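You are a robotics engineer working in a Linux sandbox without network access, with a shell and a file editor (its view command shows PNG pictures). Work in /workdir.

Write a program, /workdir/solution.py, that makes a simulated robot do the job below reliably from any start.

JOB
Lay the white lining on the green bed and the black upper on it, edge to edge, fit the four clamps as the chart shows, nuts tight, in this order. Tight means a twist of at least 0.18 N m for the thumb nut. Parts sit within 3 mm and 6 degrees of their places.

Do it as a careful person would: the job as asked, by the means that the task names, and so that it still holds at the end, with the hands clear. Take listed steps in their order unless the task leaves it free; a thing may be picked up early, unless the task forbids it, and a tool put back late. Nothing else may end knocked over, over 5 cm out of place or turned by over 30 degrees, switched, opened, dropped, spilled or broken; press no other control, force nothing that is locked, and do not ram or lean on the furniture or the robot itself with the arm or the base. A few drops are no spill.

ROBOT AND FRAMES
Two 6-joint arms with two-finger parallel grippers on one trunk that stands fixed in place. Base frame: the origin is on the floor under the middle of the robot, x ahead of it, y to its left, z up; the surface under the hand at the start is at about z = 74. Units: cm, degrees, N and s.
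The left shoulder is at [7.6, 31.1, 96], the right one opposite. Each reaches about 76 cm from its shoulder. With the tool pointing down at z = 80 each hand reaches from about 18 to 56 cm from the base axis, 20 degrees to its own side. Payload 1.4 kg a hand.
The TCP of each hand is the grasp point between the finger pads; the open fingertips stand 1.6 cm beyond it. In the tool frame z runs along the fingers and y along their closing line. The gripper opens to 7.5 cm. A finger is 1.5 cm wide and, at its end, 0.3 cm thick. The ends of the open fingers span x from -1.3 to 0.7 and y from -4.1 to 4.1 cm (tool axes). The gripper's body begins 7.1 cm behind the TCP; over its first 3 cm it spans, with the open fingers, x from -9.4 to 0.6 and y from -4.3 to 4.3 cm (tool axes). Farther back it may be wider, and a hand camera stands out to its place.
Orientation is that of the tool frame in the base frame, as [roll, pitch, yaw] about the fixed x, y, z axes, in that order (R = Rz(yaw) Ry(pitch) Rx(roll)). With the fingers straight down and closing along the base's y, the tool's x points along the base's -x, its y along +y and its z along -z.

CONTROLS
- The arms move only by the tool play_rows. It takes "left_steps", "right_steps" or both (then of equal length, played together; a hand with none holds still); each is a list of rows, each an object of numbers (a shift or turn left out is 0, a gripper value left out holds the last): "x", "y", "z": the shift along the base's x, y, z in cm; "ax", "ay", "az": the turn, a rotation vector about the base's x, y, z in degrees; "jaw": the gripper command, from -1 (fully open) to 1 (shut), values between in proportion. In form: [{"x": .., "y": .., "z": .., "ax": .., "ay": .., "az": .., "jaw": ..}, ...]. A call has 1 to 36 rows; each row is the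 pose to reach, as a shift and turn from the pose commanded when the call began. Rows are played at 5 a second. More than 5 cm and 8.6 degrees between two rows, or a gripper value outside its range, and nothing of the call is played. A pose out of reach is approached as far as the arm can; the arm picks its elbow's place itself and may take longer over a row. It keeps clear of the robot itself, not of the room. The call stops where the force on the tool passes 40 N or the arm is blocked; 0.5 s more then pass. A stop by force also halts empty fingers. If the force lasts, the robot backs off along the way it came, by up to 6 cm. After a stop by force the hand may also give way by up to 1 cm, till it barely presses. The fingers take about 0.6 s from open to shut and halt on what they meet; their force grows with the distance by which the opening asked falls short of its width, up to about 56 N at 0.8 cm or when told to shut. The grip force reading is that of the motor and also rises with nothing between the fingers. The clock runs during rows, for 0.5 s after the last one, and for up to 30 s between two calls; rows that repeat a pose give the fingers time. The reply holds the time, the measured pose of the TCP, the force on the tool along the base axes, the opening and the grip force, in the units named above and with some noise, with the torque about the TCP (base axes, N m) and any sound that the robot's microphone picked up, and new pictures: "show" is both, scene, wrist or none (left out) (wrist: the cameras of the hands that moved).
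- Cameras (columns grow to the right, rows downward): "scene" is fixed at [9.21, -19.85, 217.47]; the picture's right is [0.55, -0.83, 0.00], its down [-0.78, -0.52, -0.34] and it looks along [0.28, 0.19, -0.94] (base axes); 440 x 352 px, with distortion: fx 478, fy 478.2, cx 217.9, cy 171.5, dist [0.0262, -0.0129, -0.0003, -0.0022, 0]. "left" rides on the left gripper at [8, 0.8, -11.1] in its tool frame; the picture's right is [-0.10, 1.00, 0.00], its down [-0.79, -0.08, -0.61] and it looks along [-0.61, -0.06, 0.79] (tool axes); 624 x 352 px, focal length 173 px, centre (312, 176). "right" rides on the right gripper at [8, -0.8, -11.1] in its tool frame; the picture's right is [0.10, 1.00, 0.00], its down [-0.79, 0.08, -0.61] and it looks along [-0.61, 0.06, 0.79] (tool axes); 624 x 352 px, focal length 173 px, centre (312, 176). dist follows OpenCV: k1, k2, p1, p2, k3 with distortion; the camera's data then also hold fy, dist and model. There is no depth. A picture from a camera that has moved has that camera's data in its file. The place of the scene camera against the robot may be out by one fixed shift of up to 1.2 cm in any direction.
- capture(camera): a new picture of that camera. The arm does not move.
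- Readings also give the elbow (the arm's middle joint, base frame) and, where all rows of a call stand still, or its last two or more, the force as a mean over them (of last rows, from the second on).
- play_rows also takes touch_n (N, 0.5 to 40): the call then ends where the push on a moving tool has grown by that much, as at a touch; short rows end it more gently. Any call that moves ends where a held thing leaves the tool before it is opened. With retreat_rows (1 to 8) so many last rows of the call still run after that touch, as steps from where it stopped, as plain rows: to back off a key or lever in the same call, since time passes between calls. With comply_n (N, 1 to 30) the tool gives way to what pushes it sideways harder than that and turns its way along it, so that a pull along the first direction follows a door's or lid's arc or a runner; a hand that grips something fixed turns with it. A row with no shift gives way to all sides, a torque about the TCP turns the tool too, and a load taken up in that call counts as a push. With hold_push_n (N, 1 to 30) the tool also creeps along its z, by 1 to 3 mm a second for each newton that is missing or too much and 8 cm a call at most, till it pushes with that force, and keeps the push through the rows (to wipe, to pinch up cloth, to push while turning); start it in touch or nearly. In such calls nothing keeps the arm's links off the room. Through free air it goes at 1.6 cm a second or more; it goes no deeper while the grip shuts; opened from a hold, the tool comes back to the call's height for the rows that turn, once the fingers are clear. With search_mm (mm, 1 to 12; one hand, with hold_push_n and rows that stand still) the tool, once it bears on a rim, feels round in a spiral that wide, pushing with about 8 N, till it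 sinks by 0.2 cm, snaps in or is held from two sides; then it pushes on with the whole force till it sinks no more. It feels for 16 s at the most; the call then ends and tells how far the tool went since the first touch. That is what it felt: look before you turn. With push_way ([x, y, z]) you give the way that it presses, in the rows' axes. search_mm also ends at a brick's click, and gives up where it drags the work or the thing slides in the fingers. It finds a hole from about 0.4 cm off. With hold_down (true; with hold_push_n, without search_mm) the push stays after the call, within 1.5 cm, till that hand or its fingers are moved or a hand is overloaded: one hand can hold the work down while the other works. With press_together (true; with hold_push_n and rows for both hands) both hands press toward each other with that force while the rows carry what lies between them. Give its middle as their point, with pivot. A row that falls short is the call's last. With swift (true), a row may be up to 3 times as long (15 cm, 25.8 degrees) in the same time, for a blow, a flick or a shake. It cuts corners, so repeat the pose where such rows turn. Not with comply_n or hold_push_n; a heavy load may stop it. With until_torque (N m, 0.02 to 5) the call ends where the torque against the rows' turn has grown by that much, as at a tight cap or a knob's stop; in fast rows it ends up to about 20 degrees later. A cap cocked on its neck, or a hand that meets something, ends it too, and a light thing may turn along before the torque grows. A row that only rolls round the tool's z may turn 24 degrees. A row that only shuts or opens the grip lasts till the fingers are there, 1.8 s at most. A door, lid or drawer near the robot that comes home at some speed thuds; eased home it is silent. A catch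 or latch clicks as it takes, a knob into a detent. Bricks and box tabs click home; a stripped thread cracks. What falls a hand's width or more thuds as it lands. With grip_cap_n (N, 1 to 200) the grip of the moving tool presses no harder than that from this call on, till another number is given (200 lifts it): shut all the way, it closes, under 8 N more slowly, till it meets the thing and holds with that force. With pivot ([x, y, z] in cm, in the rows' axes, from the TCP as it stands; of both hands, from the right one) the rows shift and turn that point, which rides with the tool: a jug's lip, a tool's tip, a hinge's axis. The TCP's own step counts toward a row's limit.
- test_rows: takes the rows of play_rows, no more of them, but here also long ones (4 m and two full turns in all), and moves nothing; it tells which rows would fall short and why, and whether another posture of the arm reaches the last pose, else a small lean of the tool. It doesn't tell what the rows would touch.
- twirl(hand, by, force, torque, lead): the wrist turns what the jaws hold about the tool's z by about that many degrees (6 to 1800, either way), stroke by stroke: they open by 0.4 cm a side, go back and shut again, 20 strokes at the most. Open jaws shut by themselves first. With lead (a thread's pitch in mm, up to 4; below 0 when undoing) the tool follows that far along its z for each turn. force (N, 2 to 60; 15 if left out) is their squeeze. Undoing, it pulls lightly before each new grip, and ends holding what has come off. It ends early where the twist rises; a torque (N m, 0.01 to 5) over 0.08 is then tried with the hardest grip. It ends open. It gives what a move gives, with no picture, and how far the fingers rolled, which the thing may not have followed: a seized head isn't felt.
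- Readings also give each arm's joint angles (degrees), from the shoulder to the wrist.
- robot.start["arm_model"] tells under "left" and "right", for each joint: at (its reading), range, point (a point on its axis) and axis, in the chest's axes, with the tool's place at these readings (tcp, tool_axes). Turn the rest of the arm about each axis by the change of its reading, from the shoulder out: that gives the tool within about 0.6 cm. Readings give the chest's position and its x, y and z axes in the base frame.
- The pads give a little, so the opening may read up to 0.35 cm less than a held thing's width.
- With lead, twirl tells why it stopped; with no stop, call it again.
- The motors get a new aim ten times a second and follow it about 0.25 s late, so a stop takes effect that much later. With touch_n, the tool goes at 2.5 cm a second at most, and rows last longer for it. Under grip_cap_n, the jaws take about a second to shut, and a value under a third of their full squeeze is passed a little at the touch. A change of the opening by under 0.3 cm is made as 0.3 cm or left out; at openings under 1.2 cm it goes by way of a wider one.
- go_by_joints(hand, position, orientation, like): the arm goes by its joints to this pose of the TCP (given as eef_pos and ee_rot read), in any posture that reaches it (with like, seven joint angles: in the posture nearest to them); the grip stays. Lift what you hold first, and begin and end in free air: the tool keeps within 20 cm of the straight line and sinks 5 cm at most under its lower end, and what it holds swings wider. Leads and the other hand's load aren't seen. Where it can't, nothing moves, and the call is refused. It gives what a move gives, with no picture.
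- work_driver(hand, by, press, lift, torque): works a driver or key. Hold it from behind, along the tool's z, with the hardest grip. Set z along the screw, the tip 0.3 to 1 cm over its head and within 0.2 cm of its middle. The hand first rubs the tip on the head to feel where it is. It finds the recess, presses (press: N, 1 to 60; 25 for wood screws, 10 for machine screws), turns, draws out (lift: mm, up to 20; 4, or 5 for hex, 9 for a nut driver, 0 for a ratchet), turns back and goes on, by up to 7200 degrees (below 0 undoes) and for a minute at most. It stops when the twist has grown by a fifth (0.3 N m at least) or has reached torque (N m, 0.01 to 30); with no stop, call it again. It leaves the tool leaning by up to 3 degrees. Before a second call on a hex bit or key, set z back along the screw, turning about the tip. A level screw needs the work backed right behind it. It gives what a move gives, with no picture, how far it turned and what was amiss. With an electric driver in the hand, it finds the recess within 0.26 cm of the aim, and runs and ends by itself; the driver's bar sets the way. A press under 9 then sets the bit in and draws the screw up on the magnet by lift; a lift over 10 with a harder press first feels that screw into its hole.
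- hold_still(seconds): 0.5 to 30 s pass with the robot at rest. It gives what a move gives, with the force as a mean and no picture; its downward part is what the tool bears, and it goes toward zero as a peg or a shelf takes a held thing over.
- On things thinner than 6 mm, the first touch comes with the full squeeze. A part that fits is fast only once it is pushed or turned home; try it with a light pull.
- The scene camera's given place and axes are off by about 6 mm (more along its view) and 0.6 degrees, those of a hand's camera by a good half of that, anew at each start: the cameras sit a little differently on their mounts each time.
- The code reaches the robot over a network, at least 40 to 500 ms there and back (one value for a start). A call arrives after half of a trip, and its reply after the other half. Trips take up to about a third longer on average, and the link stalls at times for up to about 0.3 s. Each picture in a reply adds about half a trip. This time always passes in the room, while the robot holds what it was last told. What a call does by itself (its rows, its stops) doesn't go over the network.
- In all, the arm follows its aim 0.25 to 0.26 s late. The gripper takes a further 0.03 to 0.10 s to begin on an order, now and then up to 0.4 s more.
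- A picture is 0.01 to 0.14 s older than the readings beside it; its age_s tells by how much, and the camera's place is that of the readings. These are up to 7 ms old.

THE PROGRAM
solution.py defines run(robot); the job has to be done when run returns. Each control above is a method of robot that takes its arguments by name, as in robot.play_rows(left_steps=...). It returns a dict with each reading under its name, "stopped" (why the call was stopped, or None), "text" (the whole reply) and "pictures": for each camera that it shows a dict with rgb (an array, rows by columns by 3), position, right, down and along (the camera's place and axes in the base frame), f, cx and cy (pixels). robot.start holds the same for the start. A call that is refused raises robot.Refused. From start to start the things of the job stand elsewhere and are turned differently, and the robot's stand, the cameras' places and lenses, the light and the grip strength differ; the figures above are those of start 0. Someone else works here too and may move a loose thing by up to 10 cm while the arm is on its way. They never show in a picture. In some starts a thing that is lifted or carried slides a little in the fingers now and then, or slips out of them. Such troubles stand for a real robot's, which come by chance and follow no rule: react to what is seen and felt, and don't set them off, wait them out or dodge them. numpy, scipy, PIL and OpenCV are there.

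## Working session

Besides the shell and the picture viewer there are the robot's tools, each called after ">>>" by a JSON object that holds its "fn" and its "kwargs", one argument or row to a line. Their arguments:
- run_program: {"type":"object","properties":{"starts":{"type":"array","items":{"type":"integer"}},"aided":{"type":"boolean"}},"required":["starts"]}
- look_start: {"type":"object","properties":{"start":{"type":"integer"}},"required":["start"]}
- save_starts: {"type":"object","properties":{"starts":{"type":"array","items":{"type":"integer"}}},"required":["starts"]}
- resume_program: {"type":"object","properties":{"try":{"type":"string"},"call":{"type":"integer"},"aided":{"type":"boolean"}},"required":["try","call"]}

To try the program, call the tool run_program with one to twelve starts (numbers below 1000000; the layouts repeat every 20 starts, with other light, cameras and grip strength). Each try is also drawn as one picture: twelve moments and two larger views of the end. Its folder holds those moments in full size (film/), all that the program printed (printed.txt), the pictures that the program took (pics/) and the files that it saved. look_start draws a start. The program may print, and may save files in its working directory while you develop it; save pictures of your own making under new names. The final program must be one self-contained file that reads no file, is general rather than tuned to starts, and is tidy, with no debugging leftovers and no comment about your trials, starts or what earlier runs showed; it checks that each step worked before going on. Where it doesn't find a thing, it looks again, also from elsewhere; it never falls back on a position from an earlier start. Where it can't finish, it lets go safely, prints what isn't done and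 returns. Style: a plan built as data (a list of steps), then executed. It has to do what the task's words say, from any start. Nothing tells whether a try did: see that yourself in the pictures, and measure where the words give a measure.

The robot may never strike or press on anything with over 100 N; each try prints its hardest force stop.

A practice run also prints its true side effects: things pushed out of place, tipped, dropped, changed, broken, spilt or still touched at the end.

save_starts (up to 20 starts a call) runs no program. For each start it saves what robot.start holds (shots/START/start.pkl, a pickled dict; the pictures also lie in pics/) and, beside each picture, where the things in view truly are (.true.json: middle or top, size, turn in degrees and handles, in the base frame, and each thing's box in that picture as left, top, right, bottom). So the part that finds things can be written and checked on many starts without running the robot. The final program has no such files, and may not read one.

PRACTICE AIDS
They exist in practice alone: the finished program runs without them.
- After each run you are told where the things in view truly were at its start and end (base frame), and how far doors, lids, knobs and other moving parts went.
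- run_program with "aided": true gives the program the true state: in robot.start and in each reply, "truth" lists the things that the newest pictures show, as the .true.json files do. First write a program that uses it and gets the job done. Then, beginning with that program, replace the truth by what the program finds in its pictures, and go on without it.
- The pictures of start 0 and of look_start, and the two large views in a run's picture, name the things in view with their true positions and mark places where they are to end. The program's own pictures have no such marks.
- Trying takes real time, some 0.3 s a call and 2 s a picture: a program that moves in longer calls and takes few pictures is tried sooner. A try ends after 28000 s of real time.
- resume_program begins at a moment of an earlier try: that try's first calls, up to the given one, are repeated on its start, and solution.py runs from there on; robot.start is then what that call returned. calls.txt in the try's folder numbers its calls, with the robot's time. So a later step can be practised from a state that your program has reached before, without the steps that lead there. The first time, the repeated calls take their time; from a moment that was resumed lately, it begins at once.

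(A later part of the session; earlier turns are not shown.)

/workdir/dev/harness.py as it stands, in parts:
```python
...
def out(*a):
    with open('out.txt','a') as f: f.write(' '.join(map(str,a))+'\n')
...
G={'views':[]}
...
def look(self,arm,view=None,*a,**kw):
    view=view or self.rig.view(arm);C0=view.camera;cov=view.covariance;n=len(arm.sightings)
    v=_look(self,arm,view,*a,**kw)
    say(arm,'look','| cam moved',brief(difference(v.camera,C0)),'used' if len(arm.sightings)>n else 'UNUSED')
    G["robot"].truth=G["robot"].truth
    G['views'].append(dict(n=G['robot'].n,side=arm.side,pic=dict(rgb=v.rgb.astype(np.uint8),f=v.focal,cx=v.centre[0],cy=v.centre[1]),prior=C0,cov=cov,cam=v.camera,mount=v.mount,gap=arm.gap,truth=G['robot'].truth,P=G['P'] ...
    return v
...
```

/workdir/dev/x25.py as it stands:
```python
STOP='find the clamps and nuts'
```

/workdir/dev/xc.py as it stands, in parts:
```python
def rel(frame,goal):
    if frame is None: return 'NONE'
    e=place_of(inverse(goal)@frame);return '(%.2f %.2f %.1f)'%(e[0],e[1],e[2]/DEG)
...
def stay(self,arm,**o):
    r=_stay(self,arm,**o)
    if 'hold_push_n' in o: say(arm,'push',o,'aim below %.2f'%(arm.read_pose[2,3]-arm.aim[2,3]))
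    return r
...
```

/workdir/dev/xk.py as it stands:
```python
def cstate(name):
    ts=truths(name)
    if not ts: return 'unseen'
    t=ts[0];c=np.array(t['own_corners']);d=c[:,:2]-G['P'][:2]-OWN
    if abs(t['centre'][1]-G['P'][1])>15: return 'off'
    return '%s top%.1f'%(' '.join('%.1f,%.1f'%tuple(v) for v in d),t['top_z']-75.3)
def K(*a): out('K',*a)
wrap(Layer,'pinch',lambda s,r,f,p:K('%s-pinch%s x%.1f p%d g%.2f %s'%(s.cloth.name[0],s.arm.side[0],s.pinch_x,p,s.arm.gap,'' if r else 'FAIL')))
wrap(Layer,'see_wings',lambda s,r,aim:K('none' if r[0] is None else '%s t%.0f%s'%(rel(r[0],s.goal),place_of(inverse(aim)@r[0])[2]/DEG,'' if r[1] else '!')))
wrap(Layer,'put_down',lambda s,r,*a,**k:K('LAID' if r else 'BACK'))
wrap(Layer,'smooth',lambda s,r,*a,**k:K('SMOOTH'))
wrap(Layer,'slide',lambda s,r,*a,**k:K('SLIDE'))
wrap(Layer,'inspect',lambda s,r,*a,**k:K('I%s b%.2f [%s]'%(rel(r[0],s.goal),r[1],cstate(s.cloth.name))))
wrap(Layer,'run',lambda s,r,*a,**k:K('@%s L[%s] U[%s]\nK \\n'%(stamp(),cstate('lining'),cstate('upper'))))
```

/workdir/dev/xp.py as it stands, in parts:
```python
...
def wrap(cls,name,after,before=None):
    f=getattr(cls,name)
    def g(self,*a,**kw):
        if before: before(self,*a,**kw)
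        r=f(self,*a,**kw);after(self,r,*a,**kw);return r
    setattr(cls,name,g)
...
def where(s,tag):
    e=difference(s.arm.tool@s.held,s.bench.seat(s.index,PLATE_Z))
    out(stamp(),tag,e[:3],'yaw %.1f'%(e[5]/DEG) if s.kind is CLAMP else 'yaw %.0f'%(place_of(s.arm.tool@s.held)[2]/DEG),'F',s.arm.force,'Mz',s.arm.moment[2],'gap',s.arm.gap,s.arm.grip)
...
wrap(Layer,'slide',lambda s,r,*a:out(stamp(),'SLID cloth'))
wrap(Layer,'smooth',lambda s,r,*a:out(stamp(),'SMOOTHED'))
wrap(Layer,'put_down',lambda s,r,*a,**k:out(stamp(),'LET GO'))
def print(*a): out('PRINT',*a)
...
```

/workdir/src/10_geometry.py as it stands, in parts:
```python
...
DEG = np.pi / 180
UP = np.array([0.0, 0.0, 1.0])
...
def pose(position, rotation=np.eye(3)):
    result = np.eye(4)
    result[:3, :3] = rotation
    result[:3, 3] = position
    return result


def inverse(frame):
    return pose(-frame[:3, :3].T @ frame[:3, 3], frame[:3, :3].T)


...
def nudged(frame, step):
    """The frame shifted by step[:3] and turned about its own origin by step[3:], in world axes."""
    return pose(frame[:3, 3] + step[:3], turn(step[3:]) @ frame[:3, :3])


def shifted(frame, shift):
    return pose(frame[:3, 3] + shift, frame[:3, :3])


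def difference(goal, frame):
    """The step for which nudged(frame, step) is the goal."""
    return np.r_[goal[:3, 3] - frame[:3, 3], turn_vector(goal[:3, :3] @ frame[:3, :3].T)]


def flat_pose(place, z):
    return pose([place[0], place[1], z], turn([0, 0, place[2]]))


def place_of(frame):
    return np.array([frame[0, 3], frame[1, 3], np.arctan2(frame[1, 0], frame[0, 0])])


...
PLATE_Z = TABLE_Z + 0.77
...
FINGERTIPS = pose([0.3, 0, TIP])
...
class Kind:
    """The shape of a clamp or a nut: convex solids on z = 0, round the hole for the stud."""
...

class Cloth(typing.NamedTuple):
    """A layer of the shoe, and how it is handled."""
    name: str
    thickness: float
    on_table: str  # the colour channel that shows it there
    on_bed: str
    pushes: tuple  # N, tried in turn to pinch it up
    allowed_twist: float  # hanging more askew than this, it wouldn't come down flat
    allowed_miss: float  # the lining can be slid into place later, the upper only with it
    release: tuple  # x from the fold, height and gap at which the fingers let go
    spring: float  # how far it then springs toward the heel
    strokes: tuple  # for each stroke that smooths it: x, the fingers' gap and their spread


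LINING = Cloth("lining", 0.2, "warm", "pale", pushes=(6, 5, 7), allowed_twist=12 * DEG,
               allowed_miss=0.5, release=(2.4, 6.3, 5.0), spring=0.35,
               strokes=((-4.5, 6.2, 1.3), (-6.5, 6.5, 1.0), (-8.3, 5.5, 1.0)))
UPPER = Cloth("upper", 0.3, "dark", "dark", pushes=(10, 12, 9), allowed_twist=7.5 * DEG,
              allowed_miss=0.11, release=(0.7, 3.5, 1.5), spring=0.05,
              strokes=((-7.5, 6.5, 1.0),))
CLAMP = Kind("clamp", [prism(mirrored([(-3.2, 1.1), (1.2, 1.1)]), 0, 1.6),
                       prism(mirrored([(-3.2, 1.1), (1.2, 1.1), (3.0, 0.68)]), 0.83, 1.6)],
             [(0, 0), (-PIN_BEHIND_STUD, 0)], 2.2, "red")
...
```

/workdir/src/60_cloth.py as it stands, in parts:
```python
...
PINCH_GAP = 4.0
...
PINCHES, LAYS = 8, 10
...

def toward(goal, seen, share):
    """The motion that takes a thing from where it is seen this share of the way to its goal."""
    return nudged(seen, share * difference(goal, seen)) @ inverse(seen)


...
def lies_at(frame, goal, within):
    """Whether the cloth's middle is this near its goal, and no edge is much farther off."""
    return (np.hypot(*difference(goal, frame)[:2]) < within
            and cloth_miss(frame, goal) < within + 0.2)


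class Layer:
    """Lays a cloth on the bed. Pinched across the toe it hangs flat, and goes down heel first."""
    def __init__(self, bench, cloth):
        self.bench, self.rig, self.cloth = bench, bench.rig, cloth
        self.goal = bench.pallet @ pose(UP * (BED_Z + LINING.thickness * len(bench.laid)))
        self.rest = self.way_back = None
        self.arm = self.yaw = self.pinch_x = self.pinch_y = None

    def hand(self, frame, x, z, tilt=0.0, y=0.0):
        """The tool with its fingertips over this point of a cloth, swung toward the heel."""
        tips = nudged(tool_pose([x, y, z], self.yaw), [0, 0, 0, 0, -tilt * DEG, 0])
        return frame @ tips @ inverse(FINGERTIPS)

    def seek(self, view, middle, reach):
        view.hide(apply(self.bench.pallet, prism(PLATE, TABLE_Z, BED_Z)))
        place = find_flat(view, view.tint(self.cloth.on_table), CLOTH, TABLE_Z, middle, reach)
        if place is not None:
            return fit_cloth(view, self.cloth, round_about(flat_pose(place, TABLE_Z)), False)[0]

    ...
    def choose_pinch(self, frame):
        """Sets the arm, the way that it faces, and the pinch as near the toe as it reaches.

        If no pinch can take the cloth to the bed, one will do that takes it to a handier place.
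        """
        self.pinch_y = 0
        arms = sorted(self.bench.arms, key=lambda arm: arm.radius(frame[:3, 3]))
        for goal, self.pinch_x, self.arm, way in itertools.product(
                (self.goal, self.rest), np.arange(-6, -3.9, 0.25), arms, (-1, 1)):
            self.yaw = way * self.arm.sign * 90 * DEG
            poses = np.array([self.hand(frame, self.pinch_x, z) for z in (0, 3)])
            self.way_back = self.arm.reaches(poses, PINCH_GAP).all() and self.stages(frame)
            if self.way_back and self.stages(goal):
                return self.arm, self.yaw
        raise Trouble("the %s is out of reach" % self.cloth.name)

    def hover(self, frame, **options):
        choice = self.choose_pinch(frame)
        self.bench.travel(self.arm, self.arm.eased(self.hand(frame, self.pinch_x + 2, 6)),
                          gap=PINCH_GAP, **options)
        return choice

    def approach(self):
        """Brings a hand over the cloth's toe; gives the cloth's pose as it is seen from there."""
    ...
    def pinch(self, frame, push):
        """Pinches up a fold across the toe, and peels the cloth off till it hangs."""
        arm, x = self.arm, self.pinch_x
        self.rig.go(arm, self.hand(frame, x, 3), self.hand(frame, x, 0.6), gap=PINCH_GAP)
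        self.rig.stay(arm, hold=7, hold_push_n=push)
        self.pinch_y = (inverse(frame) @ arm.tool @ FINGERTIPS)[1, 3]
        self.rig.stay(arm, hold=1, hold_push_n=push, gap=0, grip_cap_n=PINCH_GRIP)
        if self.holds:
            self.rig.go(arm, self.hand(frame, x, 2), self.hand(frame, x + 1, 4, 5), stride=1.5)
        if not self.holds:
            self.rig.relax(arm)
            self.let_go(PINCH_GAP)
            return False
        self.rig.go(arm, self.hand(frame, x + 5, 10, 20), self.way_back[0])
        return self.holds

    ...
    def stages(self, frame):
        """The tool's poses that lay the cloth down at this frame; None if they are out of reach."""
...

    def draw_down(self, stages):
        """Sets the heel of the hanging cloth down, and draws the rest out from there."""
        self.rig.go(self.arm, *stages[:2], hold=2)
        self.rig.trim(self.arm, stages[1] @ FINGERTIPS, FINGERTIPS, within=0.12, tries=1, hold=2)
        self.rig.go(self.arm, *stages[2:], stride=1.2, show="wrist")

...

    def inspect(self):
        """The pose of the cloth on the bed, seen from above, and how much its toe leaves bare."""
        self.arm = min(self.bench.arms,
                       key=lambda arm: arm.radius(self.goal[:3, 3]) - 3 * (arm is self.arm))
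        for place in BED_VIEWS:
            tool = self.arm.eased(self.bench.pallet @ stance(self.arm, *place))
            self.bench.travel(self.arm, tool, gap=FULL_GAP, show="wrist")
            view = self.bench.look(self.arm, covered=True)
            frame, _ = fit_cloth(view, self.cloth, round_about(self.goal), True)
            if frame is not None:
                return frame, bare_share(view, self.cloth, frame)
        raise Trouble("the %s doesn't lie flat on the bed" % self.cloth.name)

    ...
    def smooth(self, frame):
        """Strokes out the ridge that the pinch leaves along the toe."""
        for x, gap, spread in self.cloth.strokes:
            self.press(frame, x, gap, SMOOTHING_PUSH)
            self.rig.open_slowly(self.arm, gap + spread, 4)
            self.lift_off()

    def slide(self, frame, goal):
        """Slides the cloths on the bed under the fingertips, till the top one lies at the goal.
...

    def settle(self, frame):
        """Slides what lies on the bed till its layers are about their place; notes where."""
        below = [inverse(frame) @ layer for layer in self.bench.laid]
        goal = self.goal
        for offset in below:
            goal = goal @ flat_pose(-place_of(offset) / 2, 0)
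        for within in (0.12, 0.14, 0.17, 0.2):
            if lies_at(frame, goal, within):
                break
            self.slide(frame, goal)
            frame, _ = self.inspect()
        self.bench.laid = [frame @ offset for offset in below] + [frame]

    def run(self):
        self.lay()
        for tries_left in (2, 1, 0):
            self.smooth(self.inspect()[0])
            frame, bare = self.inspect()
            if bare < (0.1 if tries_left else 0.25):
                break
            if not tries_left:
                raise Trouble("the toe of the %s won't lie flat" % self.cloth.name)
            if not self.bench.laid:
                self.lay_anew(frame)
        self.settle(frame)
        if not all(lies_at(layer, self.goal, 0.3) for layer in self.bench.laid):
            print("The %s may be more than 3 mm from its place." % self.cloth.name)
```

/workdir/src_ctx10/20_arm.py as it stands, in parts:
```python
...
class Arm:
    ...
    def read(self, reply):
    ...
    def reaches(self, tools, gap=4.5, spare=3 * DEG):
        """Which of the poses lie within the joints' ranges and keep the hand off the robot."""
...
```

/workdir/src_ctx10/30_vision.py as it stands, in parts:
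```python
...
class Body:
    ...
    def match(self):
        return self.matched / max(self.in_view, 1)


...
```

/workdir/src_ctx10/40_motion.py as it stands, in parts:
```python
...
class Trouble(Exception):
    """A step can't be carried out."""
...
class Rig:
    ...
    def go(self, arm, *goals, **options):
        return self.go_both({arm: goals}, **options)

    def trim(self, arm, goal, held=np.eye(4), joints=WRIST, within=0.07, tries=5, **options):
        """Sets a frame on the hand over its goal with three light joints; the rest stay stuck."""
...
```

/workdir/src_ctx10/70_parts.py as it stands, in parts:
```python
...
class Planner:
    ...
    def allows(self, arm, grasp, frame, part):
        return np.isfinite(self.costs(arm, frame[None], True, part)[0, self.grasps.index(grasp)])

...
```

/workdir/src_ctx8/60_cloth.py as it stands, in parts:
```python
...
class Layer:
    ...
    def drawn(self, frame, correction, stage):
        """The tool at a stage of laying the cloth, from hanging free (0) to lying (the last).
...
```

```bash
cd /workdir && cat > dev/up.py <<'EOF'
import sys,re,ast,glob,numpy as np
for d in sorted(glob.glob('/workdir/runs/'+sys.argv[1]+'*')):
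    L=open(d+'/out.txt').read().split('\n');on=False;last=None;row=None;print('==',d[-11:])
    for l in L:
        if 'DONE' in l and 'lay the lining' in l: on=True
        if 'DONE' in l and 'lay the upper' in l: on=False
        if not on: continue
        if 'seen upper' in l:
            if row: print(row)
            row=l.split('upper')[1].strip()
        m=re.match(r'\s+TRUE (\w+) (\[\[.*\]\]).* c \[(.*)\]',l)
        if m and row is not None:
            c=np.array(ast.literal_eval(m[2]))
            if m[1]=='lining':
                s=' L c%s w%.2f,%.2f yaw%.1f'%(m[3].split(),*c[:2].mean(0),np.degrees((c[0,0]-c[1,0])/21.8))
                if s!=last: row+=s
                last=s
            else: row+=' U c%s w%.2f,%.2f yaw%.1f'%(m[3].split(),*c[:2].mean(0),np.degrees((c[0,0]-c[1,0])/21.8))
        if l.startswith('K ') and l[2:6] in ('LAID','BACK','SMOO','SLID'): row=(row or '')+' '+l[2:]
    print(row)
EOF
python3 dev/up.py 066 | sed "s/'//g; s/\b0\././g; s/, /,/g"
```

```text
== /066_start0
(.76 2.52 27.1) s-.8 L c[-.1,-.] w-.10,.10 yaw0.0 U c[2.,2.7] w0.10,6.00 yaw27.9 BACK
(1.04 -.15 4.2) s1.2 L c[.2,-.4] w0.15,-.85 yaw-3.9 U c[1.6,-.2] w0.80,.50 yaw5.3
(-.01 .14 1.1) s1.2 U c[.5,-.] w-.30,.20 yaw1.6
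(-.09 .02 .1) s1.2 L c[.2,-.4] w0.15,-.90 yaw-3.9 U c[.4,-.2] w-.40,-.10 yaw1.1 LAID
(.04 -.23 .4) s0.4 U c[.,-.3] w-.10,-.15 yaw1.1 SMOOTH
(.06 -.24 .7) s0.4 U c[.1,-.3] w-.10,-.15 yaw1.1
(.34 -.34 .9) s0.4 L c[.1,-.4] w0.15,-.90 yaw-3.9 U c[.,-.3] w-.10,-.15 yaw1.1
(.30 -.30 .5) s0.4 L c[.1,-.4] w0.10,-.90 yaw-4.2 U c[.,-.3] w-.15,-.15 yaw0.8
(.21 -.12 .3) s0.4 L c[.,-.2] w0.00,-.75 yaw-4.2 U c[-.1,-.1] w-.20,.00 yaw0.5
(.20 -.12 .5) s0.4 U c[-.1,-.1] w-.20,.00 yaw0.5
(.23 -.11 .3) s0.4 L c[.,-.2] w0.05,-.75 yaw-4.5 U c[-.1,-.1] w-.20,-.05 yaw0.5 SLIDE
(-.03 -.05 .5) s0.4 L c[.1,-.1] w0.05,-.75 yaw-4.5 U c[-.1,-.1] w-.15,-.05 yaw0.3
== 066_start13
NONE L c[.,-.] w-.10,.05 yaw0.0 U c[1.4,3.4] w-.65,7.60 yaw32.3 BACK
(.40 .45 8.6) s3.2 L c[.,-.] w-.05,.20 yaw0.8 U c[1.3,.3] w-.45,1.65 yaw10.8 BACK
(1.17 .23 2.8) s0.8 U c[1.7,.2] w0.85,.70 yaw2.9
(-.16 -.06 -.1) s1.2 U c[.4,-.2] w-.50,-.05 yaw0.0 LAID
(-.02 -.17 -.0) s0.4 U c[-.1,-.2] w-.35,-.05 yaw0.3 SMOOTH
(-.00 -.21 .2) s0.4 L c[.,.1] w0.00,.15 yaw0.5 U c[.,-.2] w-.20,-.15 yaw0.0
(.23 -.25 -.2) s0.4 U c[-.1,-.2] w-.25,-.15 yaw-.3
(.23 -.23 -.2) s0.4 U c[-.1,-.2] w-.20,-.15 yaw0.0
(.18 -.09 -.2) s0.4 L c[.,.2] w-.05,.25 yaw0.3 U c[-.1,-.1] w-.25,-.05 yaw-.3 SLIDE
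(-.05 -.10 .2) s0.4 U c[-.1,-.1] w-.25,-.05 yaw-.3
== 066_start19
(.33 1.44 10.9) s3.6 L c[-.1,.1] w-.15,.00 yaw-.3 U c[1.1,1.4] w-.60,3.00 yaw14.2 BACK
(1.13 .09 3.7) s1.2 L c[-.1,.1] w-.10,.00 yaw-.5 U c[1.7,.1] w0.90,.70 yaw4.7
(-.18 .26 1.0) s0.8 U c[.4,.2] w-.40,.35 yaw1.6
(.11 .00 -.5) s1.2 U c[.6,-.2] w-.20,-.15 yaw0.0
(-.08 -.04 -.5) s1.2 L c[.,.1] w-.05,.10 yaw-.3 U c[.4,-.2] w-.35,-.20 yaw0.3 LAID
(-.01 -.47 .7) s0.4 U c[.,-.3] w-.20,-.25 yaw0.5 SMOOTH
(-.02 -.49 .3) s0.4 L c[.,.1] w-.05,.05 yaw-.3 U c[.,-.3] w-.10,-.35 yaw0.0
(.57 -.35 -.2) s0.4 U c[.,-.3] w-.10,-.35 yaw0.0
(.48 -.24 -.6) s0.4 L c[.,.2] w0.00,.10 yaw-.5 U c[.,-.3] w-.05,-.35 yaw-.3
(.54 -.13 -.5) s0.4 L c[.,.3] w0.05,.20 yaw-.3 U c[.1,-.1] w0.00,-.20 yaw0.0 SLIDE
(.09 -.32 .0) s0.4 U c[.1,-.2] w0.00,-.20 yaw0.0
== /066_start2
NONE L c[-.1,-.] w-.20,-.10 yaw0.0 U c[1.4,-4.5] w-1.35,-9.65 yaw-39.7 BACK
(.90 -1.33 -10.3) s0.4 L c[.,.1] w0.05,.15 yaw0.8 U c[1.4,-1.6] w0.70,-3.05 yaw-10.0 BACK
(.88 .14 3.0) s-.0 U c[1.5,-.] w0.90,.50 yaw3.7
(.12 -.11 -.3) s0.4 U c[.6,-.2] w0.10,-.20 yaw0.0
(-.19 .03 -.3) s0.8 U c[.4,-.1] w-.25,-.05 yaw0.3 LAID
(.03 -.17 .4) s-.0 L c[.1,.1] w0.05,.15 yaw0.8 U c[.,-.2] w-.05,-.05 yaw0.8 SMOOTH
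(.09 -.20 .2) s-.0 U c[.1,-.2] w0.05,-.10 yaw0.8
== /066_start3
(.96 2.86 24.1) s0.8 L c[-.1,-.] w-.05,.10 yaw0.3 U c[1.7,2.8] w0.10,6.50 yaw26.8 BACK
(1.08 .45 7.4) s0.8 U c[1.6,.4] w0.85,1.55 yaw8.7
(.16 .07 1.8) s0.8 U c[.6,-.] w-.10,.25 yaw2.1 BACK
(1.10 .11 3.2) s0.8 U c[1.6,-.] w0.90,.50 yaw4.2
(.09 .13 1.1) s0.8 U c[.6,-.] w-.15,.25 yaw1.8
(-.00 .04 .2) s1.2 L c[-.1,.1] w-.05,.15 yaw0.3 U c[.4,-.1] w-.25,-.05 yaw0.8 LAID
(.07 -.29 1.6) s0.4 L c[-.1,.1] w0.00,.15 yaw0.5 U c[.,-.3] w-.10,-.05 yaw1.6 SMOOTH
(.11 -.32 1.7) s0.4 U c[.1,-.3] w0.00,-.10 yaw1.6
(.47 -.36 1.4) s0.4 U c[.1,-.3] w0.00,-.10 yaw1.6
(.49 -.29 .8) s0.4 L c[-.1,.1] w-.05,.10 yaw-.3 U c[.1,-.3] w-.05,-.15 yaw0.8
(.49 -.29 .8) s0.4 U c[.1,-.3] w-.05,-.15 yaw0.8
(.37 -.06 .4) s0.4 L c[-.1,.2] w-.10,.15 yaw-.5 U c[.,-.1] w-.05,-.05 yaw0.3
(.35 -.09 .3) s0.4 U c[.,-.1] w-.05,-.05 yaw0.3 SLIDE
(.01 -.14 .1) s-.0 L c[-.2,.2] w-.10,.15 yaw-.5 U c[.,-.1] w-.05,-.10 yaw0.3
```

```bash
cd /workdir && grep -n "laid" src/*.py | grep -v 60_cloth; for r in 058 060 062; do python3 dev/up.py $r | sed "s/'//g; s/\b0\././g; s/, /,/g; s/ L c[^U]*U/ U/" | awk '/^==/{printf "\n%s ",$2;prev="";done=0;next} !done{split($0,a,"U c");split(a[2],b,/[],[]/); if(prev!="" && b[2]+0<0.25 && pb+0>=0.25){printf "%s => %s",prev,$0;done=1}; prev=$0;pb=b[2]}'; done
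```

```text
src/30_vision.py:243:    The image is laid out on the plane, and the shape's inside is compared with a band round it.
src/50_bench.py:26:        self.laid = []
src/50_bench.py:138:        marks = self.landmarks(covered or bool(self.laid))

058_start13 
058_start19 
/058_start2 (-.20 -.06 -.2) miss .26 U c[.3,-.4] w-.45,-.25 yaw0.8 => (-.12 -.35 .5) miss .45 U c[-.2,-.4] w-.30,-.30 yaw1.1
/058_start3 (.01 -.56 3.2) miss 1.10 U c[.5,-.8] w-.20,-.20 yaw4.2 => (-.26 -.28 .1) miss .40 U c[.2,-.6] w-.50,-.45 yaw1.1
/058_start4 (.21 .39 -5.7) miss 1.46 U c[.6,-.5] w-.25,-.30 yaw0.8 => (-.68 .39 2.6) miss 1.43 U c[.2,-.3] w-.50,.25 yaw2.6
/058_start9 (-.15 -.10 -.5) miss .30 U c[.3,-.1] w-.25,-.15 yaw-.3 => (-.09 -.11 -.2) miss .20 U c[-.1,-.1] w-.15,-.15 yaw-.3
/060_start0 (-.14 -.06 .1) s1.2 U c[.4,-.2] w-.45,-.10 yaw0.8 => (-.03 -.16 .3) s0.4 U c[-.1,-.2] w-.20,-.05 yaw0.5
060_start13 (-.10 .17 -.0) s0.4 U c[.4,.1] w-.20,.05 yaw0.5 => (-.01 -.06 .8) s0.4 U c[.,-.] w-.10,.05 yaw0.5
060_start19 (-.02 -.02 .2) s0.8 U c[.4,-.1] w-.25,-.05 yaw0.3 => (-.05 .09 -.9) s0.4 U c[.,.2] w-.15,-.05 yaw-1.3
/060_start2 
/060_start4 (-.11 .25 -1.1) s-.0 U c[.4,.1] w-.20,-.10 yaw-1.1 => (-.33 -.03 -.5) s-.0 U c[.2,-.1] w-.35,-.20 yaw-.8
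/060_start5 (-.12 .01 -.5) s1.2 U c[.4,-.] w-.35,-.10 yaw-.3 => (.11 -.11 .6) s0.8 U c[.,-.1] w-.15,-.10 yaw0.3
/062_start0 (.04 .05 .1) s1.2 U c[.5,-.1] w-.20,.05 yaw1.1 => (.11 -.14 .7) s0.4 U c[.1,-.1] w-.05,.00 yaw1.3
062_start13 
062_start19 
/062_start2 
/062_start3 (-.05 -.06 .6) s0.4 U c[.4,-.] w-.15,.00 yaw0.8 => (.12 -.12 .8) s0.4 U c[.1,-.1] w0.00,.05 yaw1.1
/062_start9 (.01 .02 -.4) s0.8 U c[.5,-.] w-.05,.00 yaw0.3 => (.25 -.14 .7) s0.4 U c[.2,-.1] w0.10,-.05 yaw0.5
```

```bash
cd /workdir && python3 - <<'EOF'
p='src/10_geometry.py';s=open(p).read()
a=s.index('class Cloth(');b=s.index('CLAMP = Kind(')
s=s[:a]+'''class Cloth(typing.NamedTuple):
    """A layer of the shoe, and how it is handled by a hand whose camera looks along +y."""
    name: str
    thickness: float
    on_table: str  # the colour channel that shows it there
    on_bed: str
    pushes: tuple  # N, tried in turn to pinch it up
    skew: float  # how far the closing fingers turn it
    allowed_twist: float  # hanging more askew than this, it wouldn't come down flat
    allowed_miss: float  # the lining can be slid into place later, the upper only with it
    release: tuple  # x from the fold, height and gap at which the fingers let go
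    spring: tuple  # x, y and yaw by which it then moves
    strokes: tuple  # for each stroke that smooths it: x, the fingers' gap and their spread


LINING = Cloth("lining", 0.2, "warm", "pale", pushes=(6, 5, 7), skew=6 * DEG,
               allowed_twist=10 * DEG, allowed_miss=0.5, release=(2.4, 6.3, 5.0), spring=(0, 0, 0),
               strokes=((-4.5, 6.2, 1.3), (-6.5, 6.5, 1.0), (-8.3, 5.5, 1.0)))
UPPER = Cloth("upper", 0.3, "dark", "dark", pushes=(9, 11, 10), skew=0,
              allowed_twist=7 * DEG, allowed_miss=0.1, release=(0.7, 3.5, 1.5),
              spring=(0.1, -0.2, 0.75 * DEG), strokes=((-7.5, 6.5, 1.0),))
'''+s[b:]
open(p,'w').write(s)

p='src/60_cloth.py';s=open(p).read()
s=s.replace('''def toward(goal, seen, share):
    """The motion that takes a thing from where it is seen this share of the way to its goal."""
    return nudged(seen, share * difference(goal, seen)) @ inverse(seen)
''','''def turned_about(frame, x, yaw):
    """The frame turned about this point on its own x axis."""
    return frame @ flat_pose([x, 0, yaw], 0) @ pose([-x, 0, 0])
''')
s=s.replace('''        self.rest = self.way_back = None
        self.arm = self.yaw = self.pinch_x = self.pinch_y = None
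''','''        self.frame = self.rest = None
        self.arm = self.yaw = self.pinch_x = self.pinch_y = None
        self.offset = self.drawn = None
''')
s=s.replace('''            self.way_back = self.arm.reaches(poses, PINCH_GAP).all() and self.stages(frame)
            if self.way_back and self.stages(goal):
''','''            self.drawn = self.arm.reaches(poses, PINCH_GAP).all() and self.stages(frame)
            if self.drawn and self.stages(goal):
''')
s=s.replace('''            poses = np.array([self.hand(frame, self.pinch_x, z) for z in (0, 3)])
''','''            poses = np.array([self.hand(self.skewed(frame), self.pinch_x, z) for z in (0, 3)])
''')
s=s.replace('''    def seek(self, view''','''    def skewed(self, frame):
        return turned_about(frame, self.pinch_x, np.sign(self.yaw) * self.cloth.skew)

    def seek(self, view''')
s=s.replace('''        arm, x = self.arm, self.pinch_x
        self.rig.go(arm, self.hand(frame, x, 3)''','''        arm, x, frame = self.arm, self.pinch_x, self.skewed(frame)
        self.offset = np.zeros(3)
        self.rig.go(arm, self.hand(frame, x, 3)''')
s=s.replace("self.way_back[0])","self.drawn[0])")
a=s.index('    def draw_down');b=s.index('    def inspect(')
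s=s[:a]+'''    def draw_down(self, goal):
        """Sets the heel of the hanging cloth down, and draws the rest out to lie at the goal.

        Allows for how it hangs off true, as far as the arm reaches. Gives the frame aimed at;
        None if the goal is out of reach, and then the cloth goes where it lay last.
        """
        aims = (goal @ flat_pose(share * self.offset, 0) for share in (1, 0.5, 0))
        aim = next(filter(self.stages, aims), None)
        if aim is not None:
            self.drawn = self.stages(aim)
        self.rig.go(self.arm, *self.drawn[:2], hold=2)
        self.rig.trim(self.arm, self.drawn[1] @ FINGERTIPS, FINGERTIPS, within=0.12, tries=1,
                      hold=2)
        self.rig.go(self.arm, *self.drawn[2:], stride=1.2, show="wrist")
        return aim

    def take_up(self):
        self.rig.go(self.arm, *self.drawn[4::-1], stride=2.5)

    def let_go(self, gap):
        self.rig.stay(self.arm, hold=2, gap=gap)
        self.rig.go(self.arm, shifted(self.arm.tool, 3 * UP), stride=1.0)

    def try_out(self, goal, leeway, share):
        """Draws the cloth down, and learns this share of how it hangs from where its wings lie.

        Gives the pose that they show; None if they lie awry by more than the leeway allows.
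        """
        aim = self.draw_down(goal)
        if aim is None or not self.holds:
            return None
        on_bed = goal[2, 3] > PLATE_Z
        guesses = [turned_about(aim @ pose([x, 0, 0]), self.fold_x, yaw * DEG) for x in (0, 1.2)
                   for yaw in (range(-16, 17, 4) if on_bed else range(-40, 41, 4))]
        view = self.bench.look(self.arm, covered=on_bed)
        seen, splay = fit_cloth(view, self.cloth, guesses, on_bed, from_x=2.5)
        if seen is None:
            return None
        offset = place_of(inverse(seen) @ aim)
        self.offset += share * (offset - self.offset)
        fair = (abs(offset[2]) < leeway * self.cloth.allowed_twist
                and abs(splay - 0.7 * DEG) < leeway * 2 * DEG)
        return seen if fair else None

    def put_down(self, leeway):
        """Lays the hanging cloth and takes it up again till it comes down in its place."""
        goal = self.goal
        for layer in self.bench.laid:
            goal = nudged(goal, 0.75 * difference(layer.frame, self.goal) * [1, 1, 0, 0, 0, 1])
        goal = goal @ flat_pose(self.cloth.spring * np.sign([-1, -self.yaw, -self.yaw]), 0)
        for attempt in range(LAYS):
            seen = self.try_out(goal, leeway, 0.9 if attempt < 2 else 0.6)
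            if seen is None:
                break
            if lies_at(seen, goal, self.cloth.allowed_miss + 0.02 * attempt):
                self.let_go(self.cloth.release[2])
                return True
            if attempt < LAYS - 1:
                self.take_up()
        self.put_back()
        for layer in self.bench.laid[:]:
            self.bench.laid.remove(layer)
            layer.settle(layer.inspect()[0])
        return False

    def put_back(self):
        if self.holds:
            self.take_up()
            self.draw_down(self.rest)
        self.let_go(self.cloth.release[2])

    def lay(self):
        """Takes the cloth from the table to the bed, once a pinch has it hanging fair."""
        for attempt in range(PINCHES):
            leeway = 1 + 0.3 * max(attempt - 3, 0)
            frame = self.approach()
            if not self.pinch(frame, self.cloth.pushes[attempt % len(self.cloth.pushes)]):
                continue
            if self.try_out(frame, leeway, 0.9) is None:
                self.put_back()
                continue
            self.take_up()
            if self.put_down(1.5 * leeway):
                return
        raise Trouble("the %s can't be brought onto the bed" % self.cloth.name)

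    def lay_anew(self, frame):
        """Takes the cloth up from the bed, so that its toe hangs free, and lays it again."""
        self.hover(frame)
        if self.pinch(frame, self.cloth.pushes[0]) and not self.put_down(1.5):
            self.lay()

'''+s[b:]
a=s.index('    def settle(')
s=s[:a]+'''    def settle(self, frame):
        """Slides what lies on the bed till its layers are about their place; notes where."""
        below = {layer: inverse(frame) @ layer.frame for layer in self.bench.laid}
        goal = self.goal
        for offset in below.values():
            goal = goal @ flat_pose(-place_of(offset) / 2, 0)
        for within in (0.1, 0.13, 0.16, 0.2):
            if lies_at(frame, goal, within):
                break
            self.slide(frame, goal)
            frame, _ = self.inspect()
        for layer, offset in below.items():
            layer.frame = frame @ offset
        self.frame = frame
        self.bench.laid.append(self)

    def run(self):
        self.lay()
        for tries_left in (2, 1, 0):
            self.smooth(self.inspect()[0])
            frame, bare = self.inspect()
            if bare < (0.1 if tries_left else 0.25):
                break
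            if not tries_left:
                raise Trouble("the toe of the %s won't lie flat" % self.cloth.name)
            if not self.bench.laid:
                self.lay_anew(frame)
        self.settle(frame)
        for layer in self.bench.laid:
            if not lies_at(layer.frame, self.goal, 0.3):
                print("The %s may be more than 3 mm from its place." % layer.cloth.name)
'''
s=s.replace('''        goal = goal @ flat_pose(self.cloth.spring * np.sign([-1, -self.yaw, -self.yaw]), 0)
''','''        goal = goal @ flat_pose(np.sign([-1, -self.yaw, -self.yaw]) * self.cloth.spring, 0)
''')
s=s.replace('''        aim = next(filter(self.stages, aims), None)
''','''        aim = next(filter(self.stages, aims), None)
''')
open(p,'w').write(s)

p='dev/xk.py';s=open(p).read()
a=s.index("wrap(Layer,'see_wings'");b=s.index("wrap(Layer,'smooth'")
s=s[:a]+'''_fc2=fit_cloth
def fit_cloth(view,cloth,guesses,on_bed,from_x=-6):
    r=_fc2(view,cloth,guesses,on_bed,from_x);G['fit']=r;return r
_dd=Layer.draw_down
def dd(s,goal):
    G['aim']=_dd(s,goal);G['fit']=(None,None);return G['aim']
Layer.draw_down=dd
def _to(s,r,goal,*a):
    f,sp=G['fit'];tag='B' if goal[2,3]>PLATE_Z else 'T'
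    K(tag+('none' if f is None else '%s t%.0f s%.1f%s'%(rel(f,goal),place_of(inverse(G['aim'])@f)[2]/DEG,sp/DEG,'' if r is not None else '!')))
wrap(Layer,'try_out',_to)
wrap(Layer,'put_down',lambda s,r,*a,**k:K('LAID' if r else 'OFFBED'))
wrap(Layer,'put_back',lambda s,r,*a,**k:K('BACK'))
'''+s[b:]
s=s.replace("return '%s top%.1f'%(","return 'c%.1f,%.1f %s top%.1f'%(*(np.array(t['centre'][:2])-G['P'][:2]-[1,0]),")
open(p,'w').write(s)
EOF
sed -n '/def draw_down/,/return aim/p' src/60_cloth.py; python3 build.py 99 dev/harness.py dev/xc.py dev/xp.py dev/xk.py dev/x20.py dev/x25.py && python3 -c "import solution"
```

```text
    def draw_down(self, goal):
        """Sets the heel of the hanging cloth down, and draws the rest out to lie at the goal.

        Allows for how it hangs off true, as far as the arm reaches. Gives the frame aimed at;
        None if the goal is out of reach, and then the cloth goes where it lay last.
        """
        aims = (goal @ flat_pose(share * self.offset, 0) for share in (1, 0.5, 0))
        aim = next(filter(self.stages, aims), None)
        if aim is not None:
            self.drawn = self.stages(aim)
        self.rig.go(self.arm, *self.drawn[:2], hold=2)
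        self.rig.trim(self.arm, self.drawn[1] @ FINGERTIPS, FINGERTIPS, within=0.12, tries=1,
                      hold=2)
        self.rig.go(self.arm, *self.drawn[2:], stride=1.2, show="wrist")
        return aim
```

```bash
cd /workdir && python3 - <<'EOF'
p='src/60_cloth.py';s=open(p).read()
s=s.replace('''        aims = (goal @ flat_pose(share * self.offset, 0) for share in (1, 0.5, 0))
        aim = next(filter(self.stages, aims), None)
        if aim is not None:
            self.drawn = self.stages(aim)
''','''        for share in (1, 0.5, 0):
            aim = goal @ flat_pose(share * self.offset, 0)
            self.drawn = self.stages(aim)
            if self.drawn:
                break
        else:
            aim, self.drawn = None, self.way_back
''').replace("then the cloth goes where it lay last.","then the cloth goes back to where it came from.")
s=s.replace('''            self.drawn = self.arm.reaches(poses, PINCH_GAP).all() and self.stages(frame)
            if self.drawn and self.stages(goal):
''','''            self.way_back = self.arm.reaches(poses, PINCH_GAP).all() and self.stages(frame)
            if self.way_back and self.stages(goal):
''').replace("self.hand(frame, x + 5, 10, 20), self.drawn[0])","self.hand(frame, x + 5, 10, 20), self.way_back[0])")
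s=s.replace("self.offset = self.drawn = None","self.offset = self.way_back = self.drawn = None")
open(p,'w').write(s)
EOF
python3 build.py 99 dev/harness.py dev/xc.py dev/xp.py dev/xk.py dev/x20.py dev/x25.py && python3 -c "import solution"
```

```text
(no output)
```

>>> {"fn": "run_program", "kwargs": {
  "starts": [102,103,113,119,100],
  "aided": true
}}

```text
start 102: the program ran to its end; ended at 430 s after 185 calls; force stops 0; side effects: none; picture: runs/067_start102/film.png
truly, at the start (base frame, cm): junior lining middle [40.2, 21.0, 74.1], its own corners [[48.5, 10.1, 74.1], [48.5, 31.9, 74.1], [30.4, 25.8, 74.1], [30.4, 16.2, 74.1]], 100% lying open; junior upper middle [40.2, -42.0, 74.2], its own corners [[48.5, -52.9, 74.2], [48.5, -31.1, 74.2], [30.4, -37.2, 74.2], [30.4, -46.8, 74.2]], 100% lying open; finger clamp middle [59.7, -0.6, 74.8], turned -104.0 degrees; finger clamp middle [53.9, 18.8, 74.8], turned 162.0 degrees; finger clamp middle [74.8, 23.6, 74.8], turned 68.0 degrees; finger clamp middle [58.4, 11.9, 74.8], turned 11.0 degrees; thumb nut middle [69.1, -46.5, 74.7], turned 69.0 degrees; thumb nut middle [55.6, -29.5, 74.7], turned -82.0 degrees; thumb nut middle [54.4, -52.5, 74.7], turned 59.0 degrees; thumb nut middle [59.7, -22.3, 74.7], turned -123.0 degrees
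truly, at the end (base frame, cm): junior lining middle [43.6, -10.5, 75.2], its own corners [[51.7, -21.5, 75.2], [52.0, 0.4, 75.2], [34.1, -6.1, 75.2], [33.9, -15.2, 75.2]], 100% lying open; junior upper middle [43.7, -10.4, 75.5], its own corners [[51.8, -21.4, 75.4], [52.2, 0.3, 75.6], [34.0, -5.5, 75.4], [33.9, -14.9, 75.5]], 100% lying open; finger clamp middle [59.7, -0.6, 74.8], turned -104.0 degrees; finger clamp middle [53.9, 18.8, 74.8], turned 162.0 degrees; finger clamp middle [74.8, 23.6, 74.8], turned 68.0 degrees; finger clamp middle [58.4, 11.9, 74.8], turned 11.0 degrees; thumb nut middle [69.1, -46.5, 74.7], turned 69.0 degrees; thumb nut middle [55.6, -29.5, 74.7], turned -82.0 degrees; thumb nut middle [54.4, -52.5, 74.7], turned 59.0 degrees; thumb nut middle [59.7, -22.3, 74.7], turned -123.0 degrees; chart middle [75.2, -8.7, 87.3], turned -89.0 degrees

start 103: the program ran to its end; ended at 324 s after 146 calls; force stops 0; side effects: none; picture: runs/067_start103/film.png
truly, at the start (base frame, cm): junior lining middle [40.2, 31.0, 74.1], its own corners [[48.5, 20.1, 74.1], [48.5, 41.9, 74.1], [30.4, 35.8, 74.1], [30.4, 26.2, 74.1]], 100% lying open; junior upper middle [40.2, -32.0, 74.2], its own corners [[48.5, -42.9, 74.2], [48.5, -21.1, 74.2], [30.4, -27.2, 74.2], [30.4, -36.8, 74.2]], 100% lying open; finger clamp middle [58.0, 8.2, 74.8], turned 61.0 degrees; finger clamp middle [52.8, 32.3, 74.8], turned 101.0 degrees; finger clamp middle [76.4, 34.3, 74.8], turned -61.0 degrees; finger clamp middle [62.8, 34.7, 74.8], turned -92.0 degrees; thumb nut middle [38.6, -46.8, 74.7], turned -60.0 degrees; thumb nut middle [58.1, -18.2, 74.7], turned -63.0 degrees; thumb nut middle [59.8, -31.9, 74.7], turned -108.0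 degrees; thumb nut middle [54.5, -37.0, 74.7], turned 166.0 degrees; left insole middle [39.3, -53.7, 75.2], turned -90.0 degrees; left midsole middle [39.3, -63.5, 74.7], turned -90.0 degrees; left outsole middle [39.3, -74.0, 74.5], turned -90.0 degrees; side pad middle [54.5, -53.5, 74.4], turned -90.0 degrees; ball pad middle [54.5, -59.0, 74.4], turned -90.0 degrees; heel cushion middle [54.5, -65.0, 74.4], turned -90.0 degrees
truly, at the end (base frame, cm): junior lining middle [43.6, -0.4, 75.2], its own corners [[51.7, -11.3, 75.2], [51.9, 10.5, 75.2], [34.2, 3.9, 75.2], [33.9, -5.1, 75.2]], 100% lying open; junior upper middle [43.7, -0.5, 75.5], its own corners [[51.9, -11.6, 75.5], [51.9, 10.5, 75.5], [33.9, 4.1, 75.4], [34.0, -5.1, 75.5]], 100% lying open; finger clamp middle [58.0, 8.2, 74.8], turned 61.0 degrees; finger clamp middle [52.8, 32.3, 74.8], turned 101.0 degrees; finger clamp middle [76.4, 34.3, 74.8], turned -61.0 degrees; finger clamp middle [62.8, 34.7, 74.8], turned -92.0 degrees; thumb nut middle [38.6, -46.8, 74.7], turned -60.0 degrees; thumb nut middle [58.1, -18.2, 74.7], turned -63.0 degrees; thumb nut middle [59.8, -31.9, 74.7], turned -108.0 degrees; thumb nut middle [54.5, -37.0, 74.7], turned 166.0 degrees; chart middle [73.5, 6.0, 87.3], turned -85.0 degrees

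start 113: the program ran to its end; ended at 436 s after 286 calls; force stops 0; side effects: none; picture: runs/067_start113/film.png
truly, at the start (base frame, cm): junior lining middle [35.2, 31.0, 74.1], its own corners [[43.5, 20.1, 74.1], [43.5, 41.9, 74.1], [25.4, 35.8, 74.1], [25.4, 26.2, 74.1]], 100% lying open; junior upper middle [35.2, -32.0, 74.2], its own corners [[43.5, -42.9, 74.2], [43.5, -21.1, 74.2], [25.4, -27.2, 74.2], [25.4, -36.8, 74.2]], 100% lying open; finger clamp middle [61.6, 16.7, 74.8], turned -113.0 degrees; finger clamp middle [51.9, 17.1, 74.8], turned -1.0 degrees; finger clamp middle [49.8, 39.9, 74.8], turned -165.0 degrees; finger clamp middle [68.2, 36.2, 74.8], turned -120.0 degrees; thumb nut middle [54.5, -29.5, 74.7], turned -25.0 degrees; thumb nut middle [54.3, -3.7, 74.7], turned 148.0 degrees; thumb nut middle [55.3, -11.4, 74.7], turned 120.0 degrees; thumb nut middle [45.9, -21.2, 74.7], turned -119.0 degrees; chart middle [71.9, -9.6, 87.3], turned -92.0 degrees
truly, at the end (base frame, cm): junior lining middle [38.7, -0.4, 75.2], its own corners [[46.8, -11.2, 75.2], [47.0, 10.5, 75.2], [29.0, 4.0, 75.2], [29.2, -5.2, 75.2]], 100% lying open; junior upper middle [38.8, -0.6, 75.5], its own corners [[47.1, -11.6, 75.5], [46.9, 10.4, 75.5], [29.1, 3.9, 75.5], [29.1, -5.3, 75.6]], 100% lying open; finger clamp middle [61.6, 16.7, 74.8], turned -113.0 degrees; finger clamp middle [51.9, 17.1, 74.8], turned -1.0 degrees; finger clamp middle [49.8, 39.9, 74.8], turned -165.0 degrees; finger clamp middle [68.2, 36.2, 74.8], turned -120.0 degrees; thumb nut middle [54.5, -29.5, 74.7], turned -25.0 degrees; thumb nut middle [54.3, -3.7, 74.7], turned 148.0 degrees; thumb nut middle [55.3, -11.4, 74.7], turned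 120.0 degrees; thumb nut middle [45.9, -21.2, 74.7], turned -119.0 degrees; chart middle [71.9, -9.6, 87.3], turned -92.0 degrees

start 119: the program ran to its end; ended at 267 s after 125 calls; force stops 0; side effects: none; picture: runs/067_start119/film.png
truly, at the start (base frame, cm): junior lining middle [30.2, 36.0, 74.1], its own corners [[38.5, 25.1, 74.1], [38.5, 46.9, 74.1], [20.4, 40.8, 74.1], [20.4, 31.2, 74.1]], 100% lying open; junior upper middle [30.2, -27.0, 74.2], its own corners [[38.5, -37.9, 74.2], [38.5, -16.1, 74.2], [20.4, -22.2, 74.2], [20.4, -31.8, 74.2]], 100% lying open; finger clamp middle [43.6, 27.4, 74.8], turned -140.0 degrees; finger clamp middle [53.2, 32.0, 74.8], turned 73.0 degrees; finger clamp middle [49.8, 16.8, 74.8], turned -128.0 degrees; thumb nut middle [53.4, -37.0, 74.7], turned -170.0 degrees; thumb nut middle [50.0, -4.0, 74.7], turned -149.0 degrees; thumb nut middle [43.2, -23.2, 74.7], turned 151.0 degrees; thumb nut middle [49.3, -18.6, 74.7], turned -90.0 degrees; left insole middle [29.4, -48.7, 75.2], turned -90.0 degrees; left midsole middle [29.4, -58.5, 74.7], turned -90.0 degrees; side pad middle [44.5, -48.5, 74.4], turned -90.0 degrees; ball pad middle [44.5, -54.0, 74.4], turned -90.0 degrees; heel cushion middle [44.5, -60.0, 74.4], turned -90.0 degrees; left outsole middle [29.4, -69.0, 74.5], turned -90.0 degrees; shank middle [50.7, -54.0, 75.2], turned 0.0 degrees
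truly, at the end (base frame, cm): junior lining middle [33.7, 4.5, 75.2], its own corners [[41.9, -6.3, 75.2], [41.9, 15.6, 75.2], [24.0, 8.9, 75.2], [23.9, -0.1, 75.2]], 100% lying open; junior upper middle [33.7, 4.5, 75.5], its own corners [[42.1, -6.4, 75.5], [41.9, 15.5, 75.5], [23.9, 9.1, 75.4], [24.0, -0.2, 75.5]], 100% lying open; finger clamp middle [43.6, 27.4, 74.8], turned -140.0 degrees; finger clamp middle [66.9, 32.6, 74.8], turned 85.0 degrees; finger clamp middle [53.2, 32.0, 74.8], turned 73.0 degrees; finger clamp middle [49.8, 16.8, 74.8], turned -128.0 degrees; thumb nut middle [53.4, -37.0, 74.7], turned -170.0 degrees; thumb nut middle [50.0, -4.0, 74.7], turned -149.0 degrees; thumb nut middle [43.2, -23.2, 74.7], turned 151.0 degrees; thumb nut middle [49.3, -18.6, 74.7], turned -90.0 degrees; left insole middle [29.4, -48.7, 75.2], turned -90.0 degrees; insole rest middle [29.3, -48.7, 74.5], turned -90.0 degrees; left midsole middle [29.4, -58.5, 74.7], turned -90.0 degrees; side pad middle [44.5, -48.5, 74.4], turned -90.0 degrees; ball pad middle [44.5, -54.0, 74.4], turned -90.0 degrees; heel cushion middle [44.5, -60.0, 74.4], turned -90.0 degrees

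start 100: the program ran to its end; ended at 261 s after 131 calls; force stops 0; side effects: none; picture: runs/067_start100/film.png
truly, at the start (base frame, cm): junior lining middle [40.2, 31.0, 74.1], its own corners [[48.5, 20.1, 74.1], [48.5, 41.9, 74.1], [30.4, 35.8, 74.1], [30.4, 26.2, 74.1]], 100% lying open; junior upper middle [40.2, -32.0, 74.2], its own corners [[48.5, -42.9, 74.2], [48.5, -21.1, 74.2], [30.4, -27.2, 74.2], [30.4, -36.8, 74.2]], 100% lying open; finger clamp middle [55.5, 37.9, 74.8], turned -83.0 degrees; finger clamp middle [68.3, 33.4, 74.8], turned -142.0 degrees; finger clamp middle [62.4, 7.2, 74.8], turned 144.0 degrees; finger clamp middle [54.7, 21.6, 74.8], turned -54.0 degrees; thumb nut middle [55.5, -23.7, 74.7], turned -59.0 degrees; thumb nut middle [59.7, -44.7, 74.7], turned -146.0 degrees; thumb nut middle [64.9, -9.4, 74.7], turned -104.0 degrees; thumb nut middle [52.1, -35.3, 74.7], turned 144.0 degrees
truly, at the end (base frame, cm): junior lining middle [43.6, -0.5, 75.2], its own corners [[51.8, -11.2, 75.2], [52.0, 10.3, 75.2], [34.0, 4.2, 75.2], [33.8, -5.1, 75.2]], 100% lying open; junior upper middle [43.6, -0.3, 75.5], its own corners [[51.7, -11.5, 75.5], [52.1, 10.5, 75.5], [34.0, 4.6, 75.4], [33.8, -4.7, 75.5]], 100% lying open; finger clamp middle [55.5, 37.9, 74.8], turned -83.0 degrees; finger clamp middle [68.3, 33.4, 74.8], turned -142.0 degrees; finger clamp middle [62.4, 7.2, 74.8], turned 144.0 degrees; finger clamp middle [54.7, 21.6, 74.8], turned -54.0 degrees; thumb nut middle [55.5, -23.7, 74.7], turned -59.0 degrees; thumb nut middle [59.7, -44.7, 74.7], turned -146.0 degrees; thumb nut middle [64.9, -9.4, 74.7], turned -104.0 degrees; thumb nut middle [52.1, -35.3, 74.7], turned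 144.0 degrees; chart middle [78.1, 4.1, 87.3], turned -90.0 degrees
```

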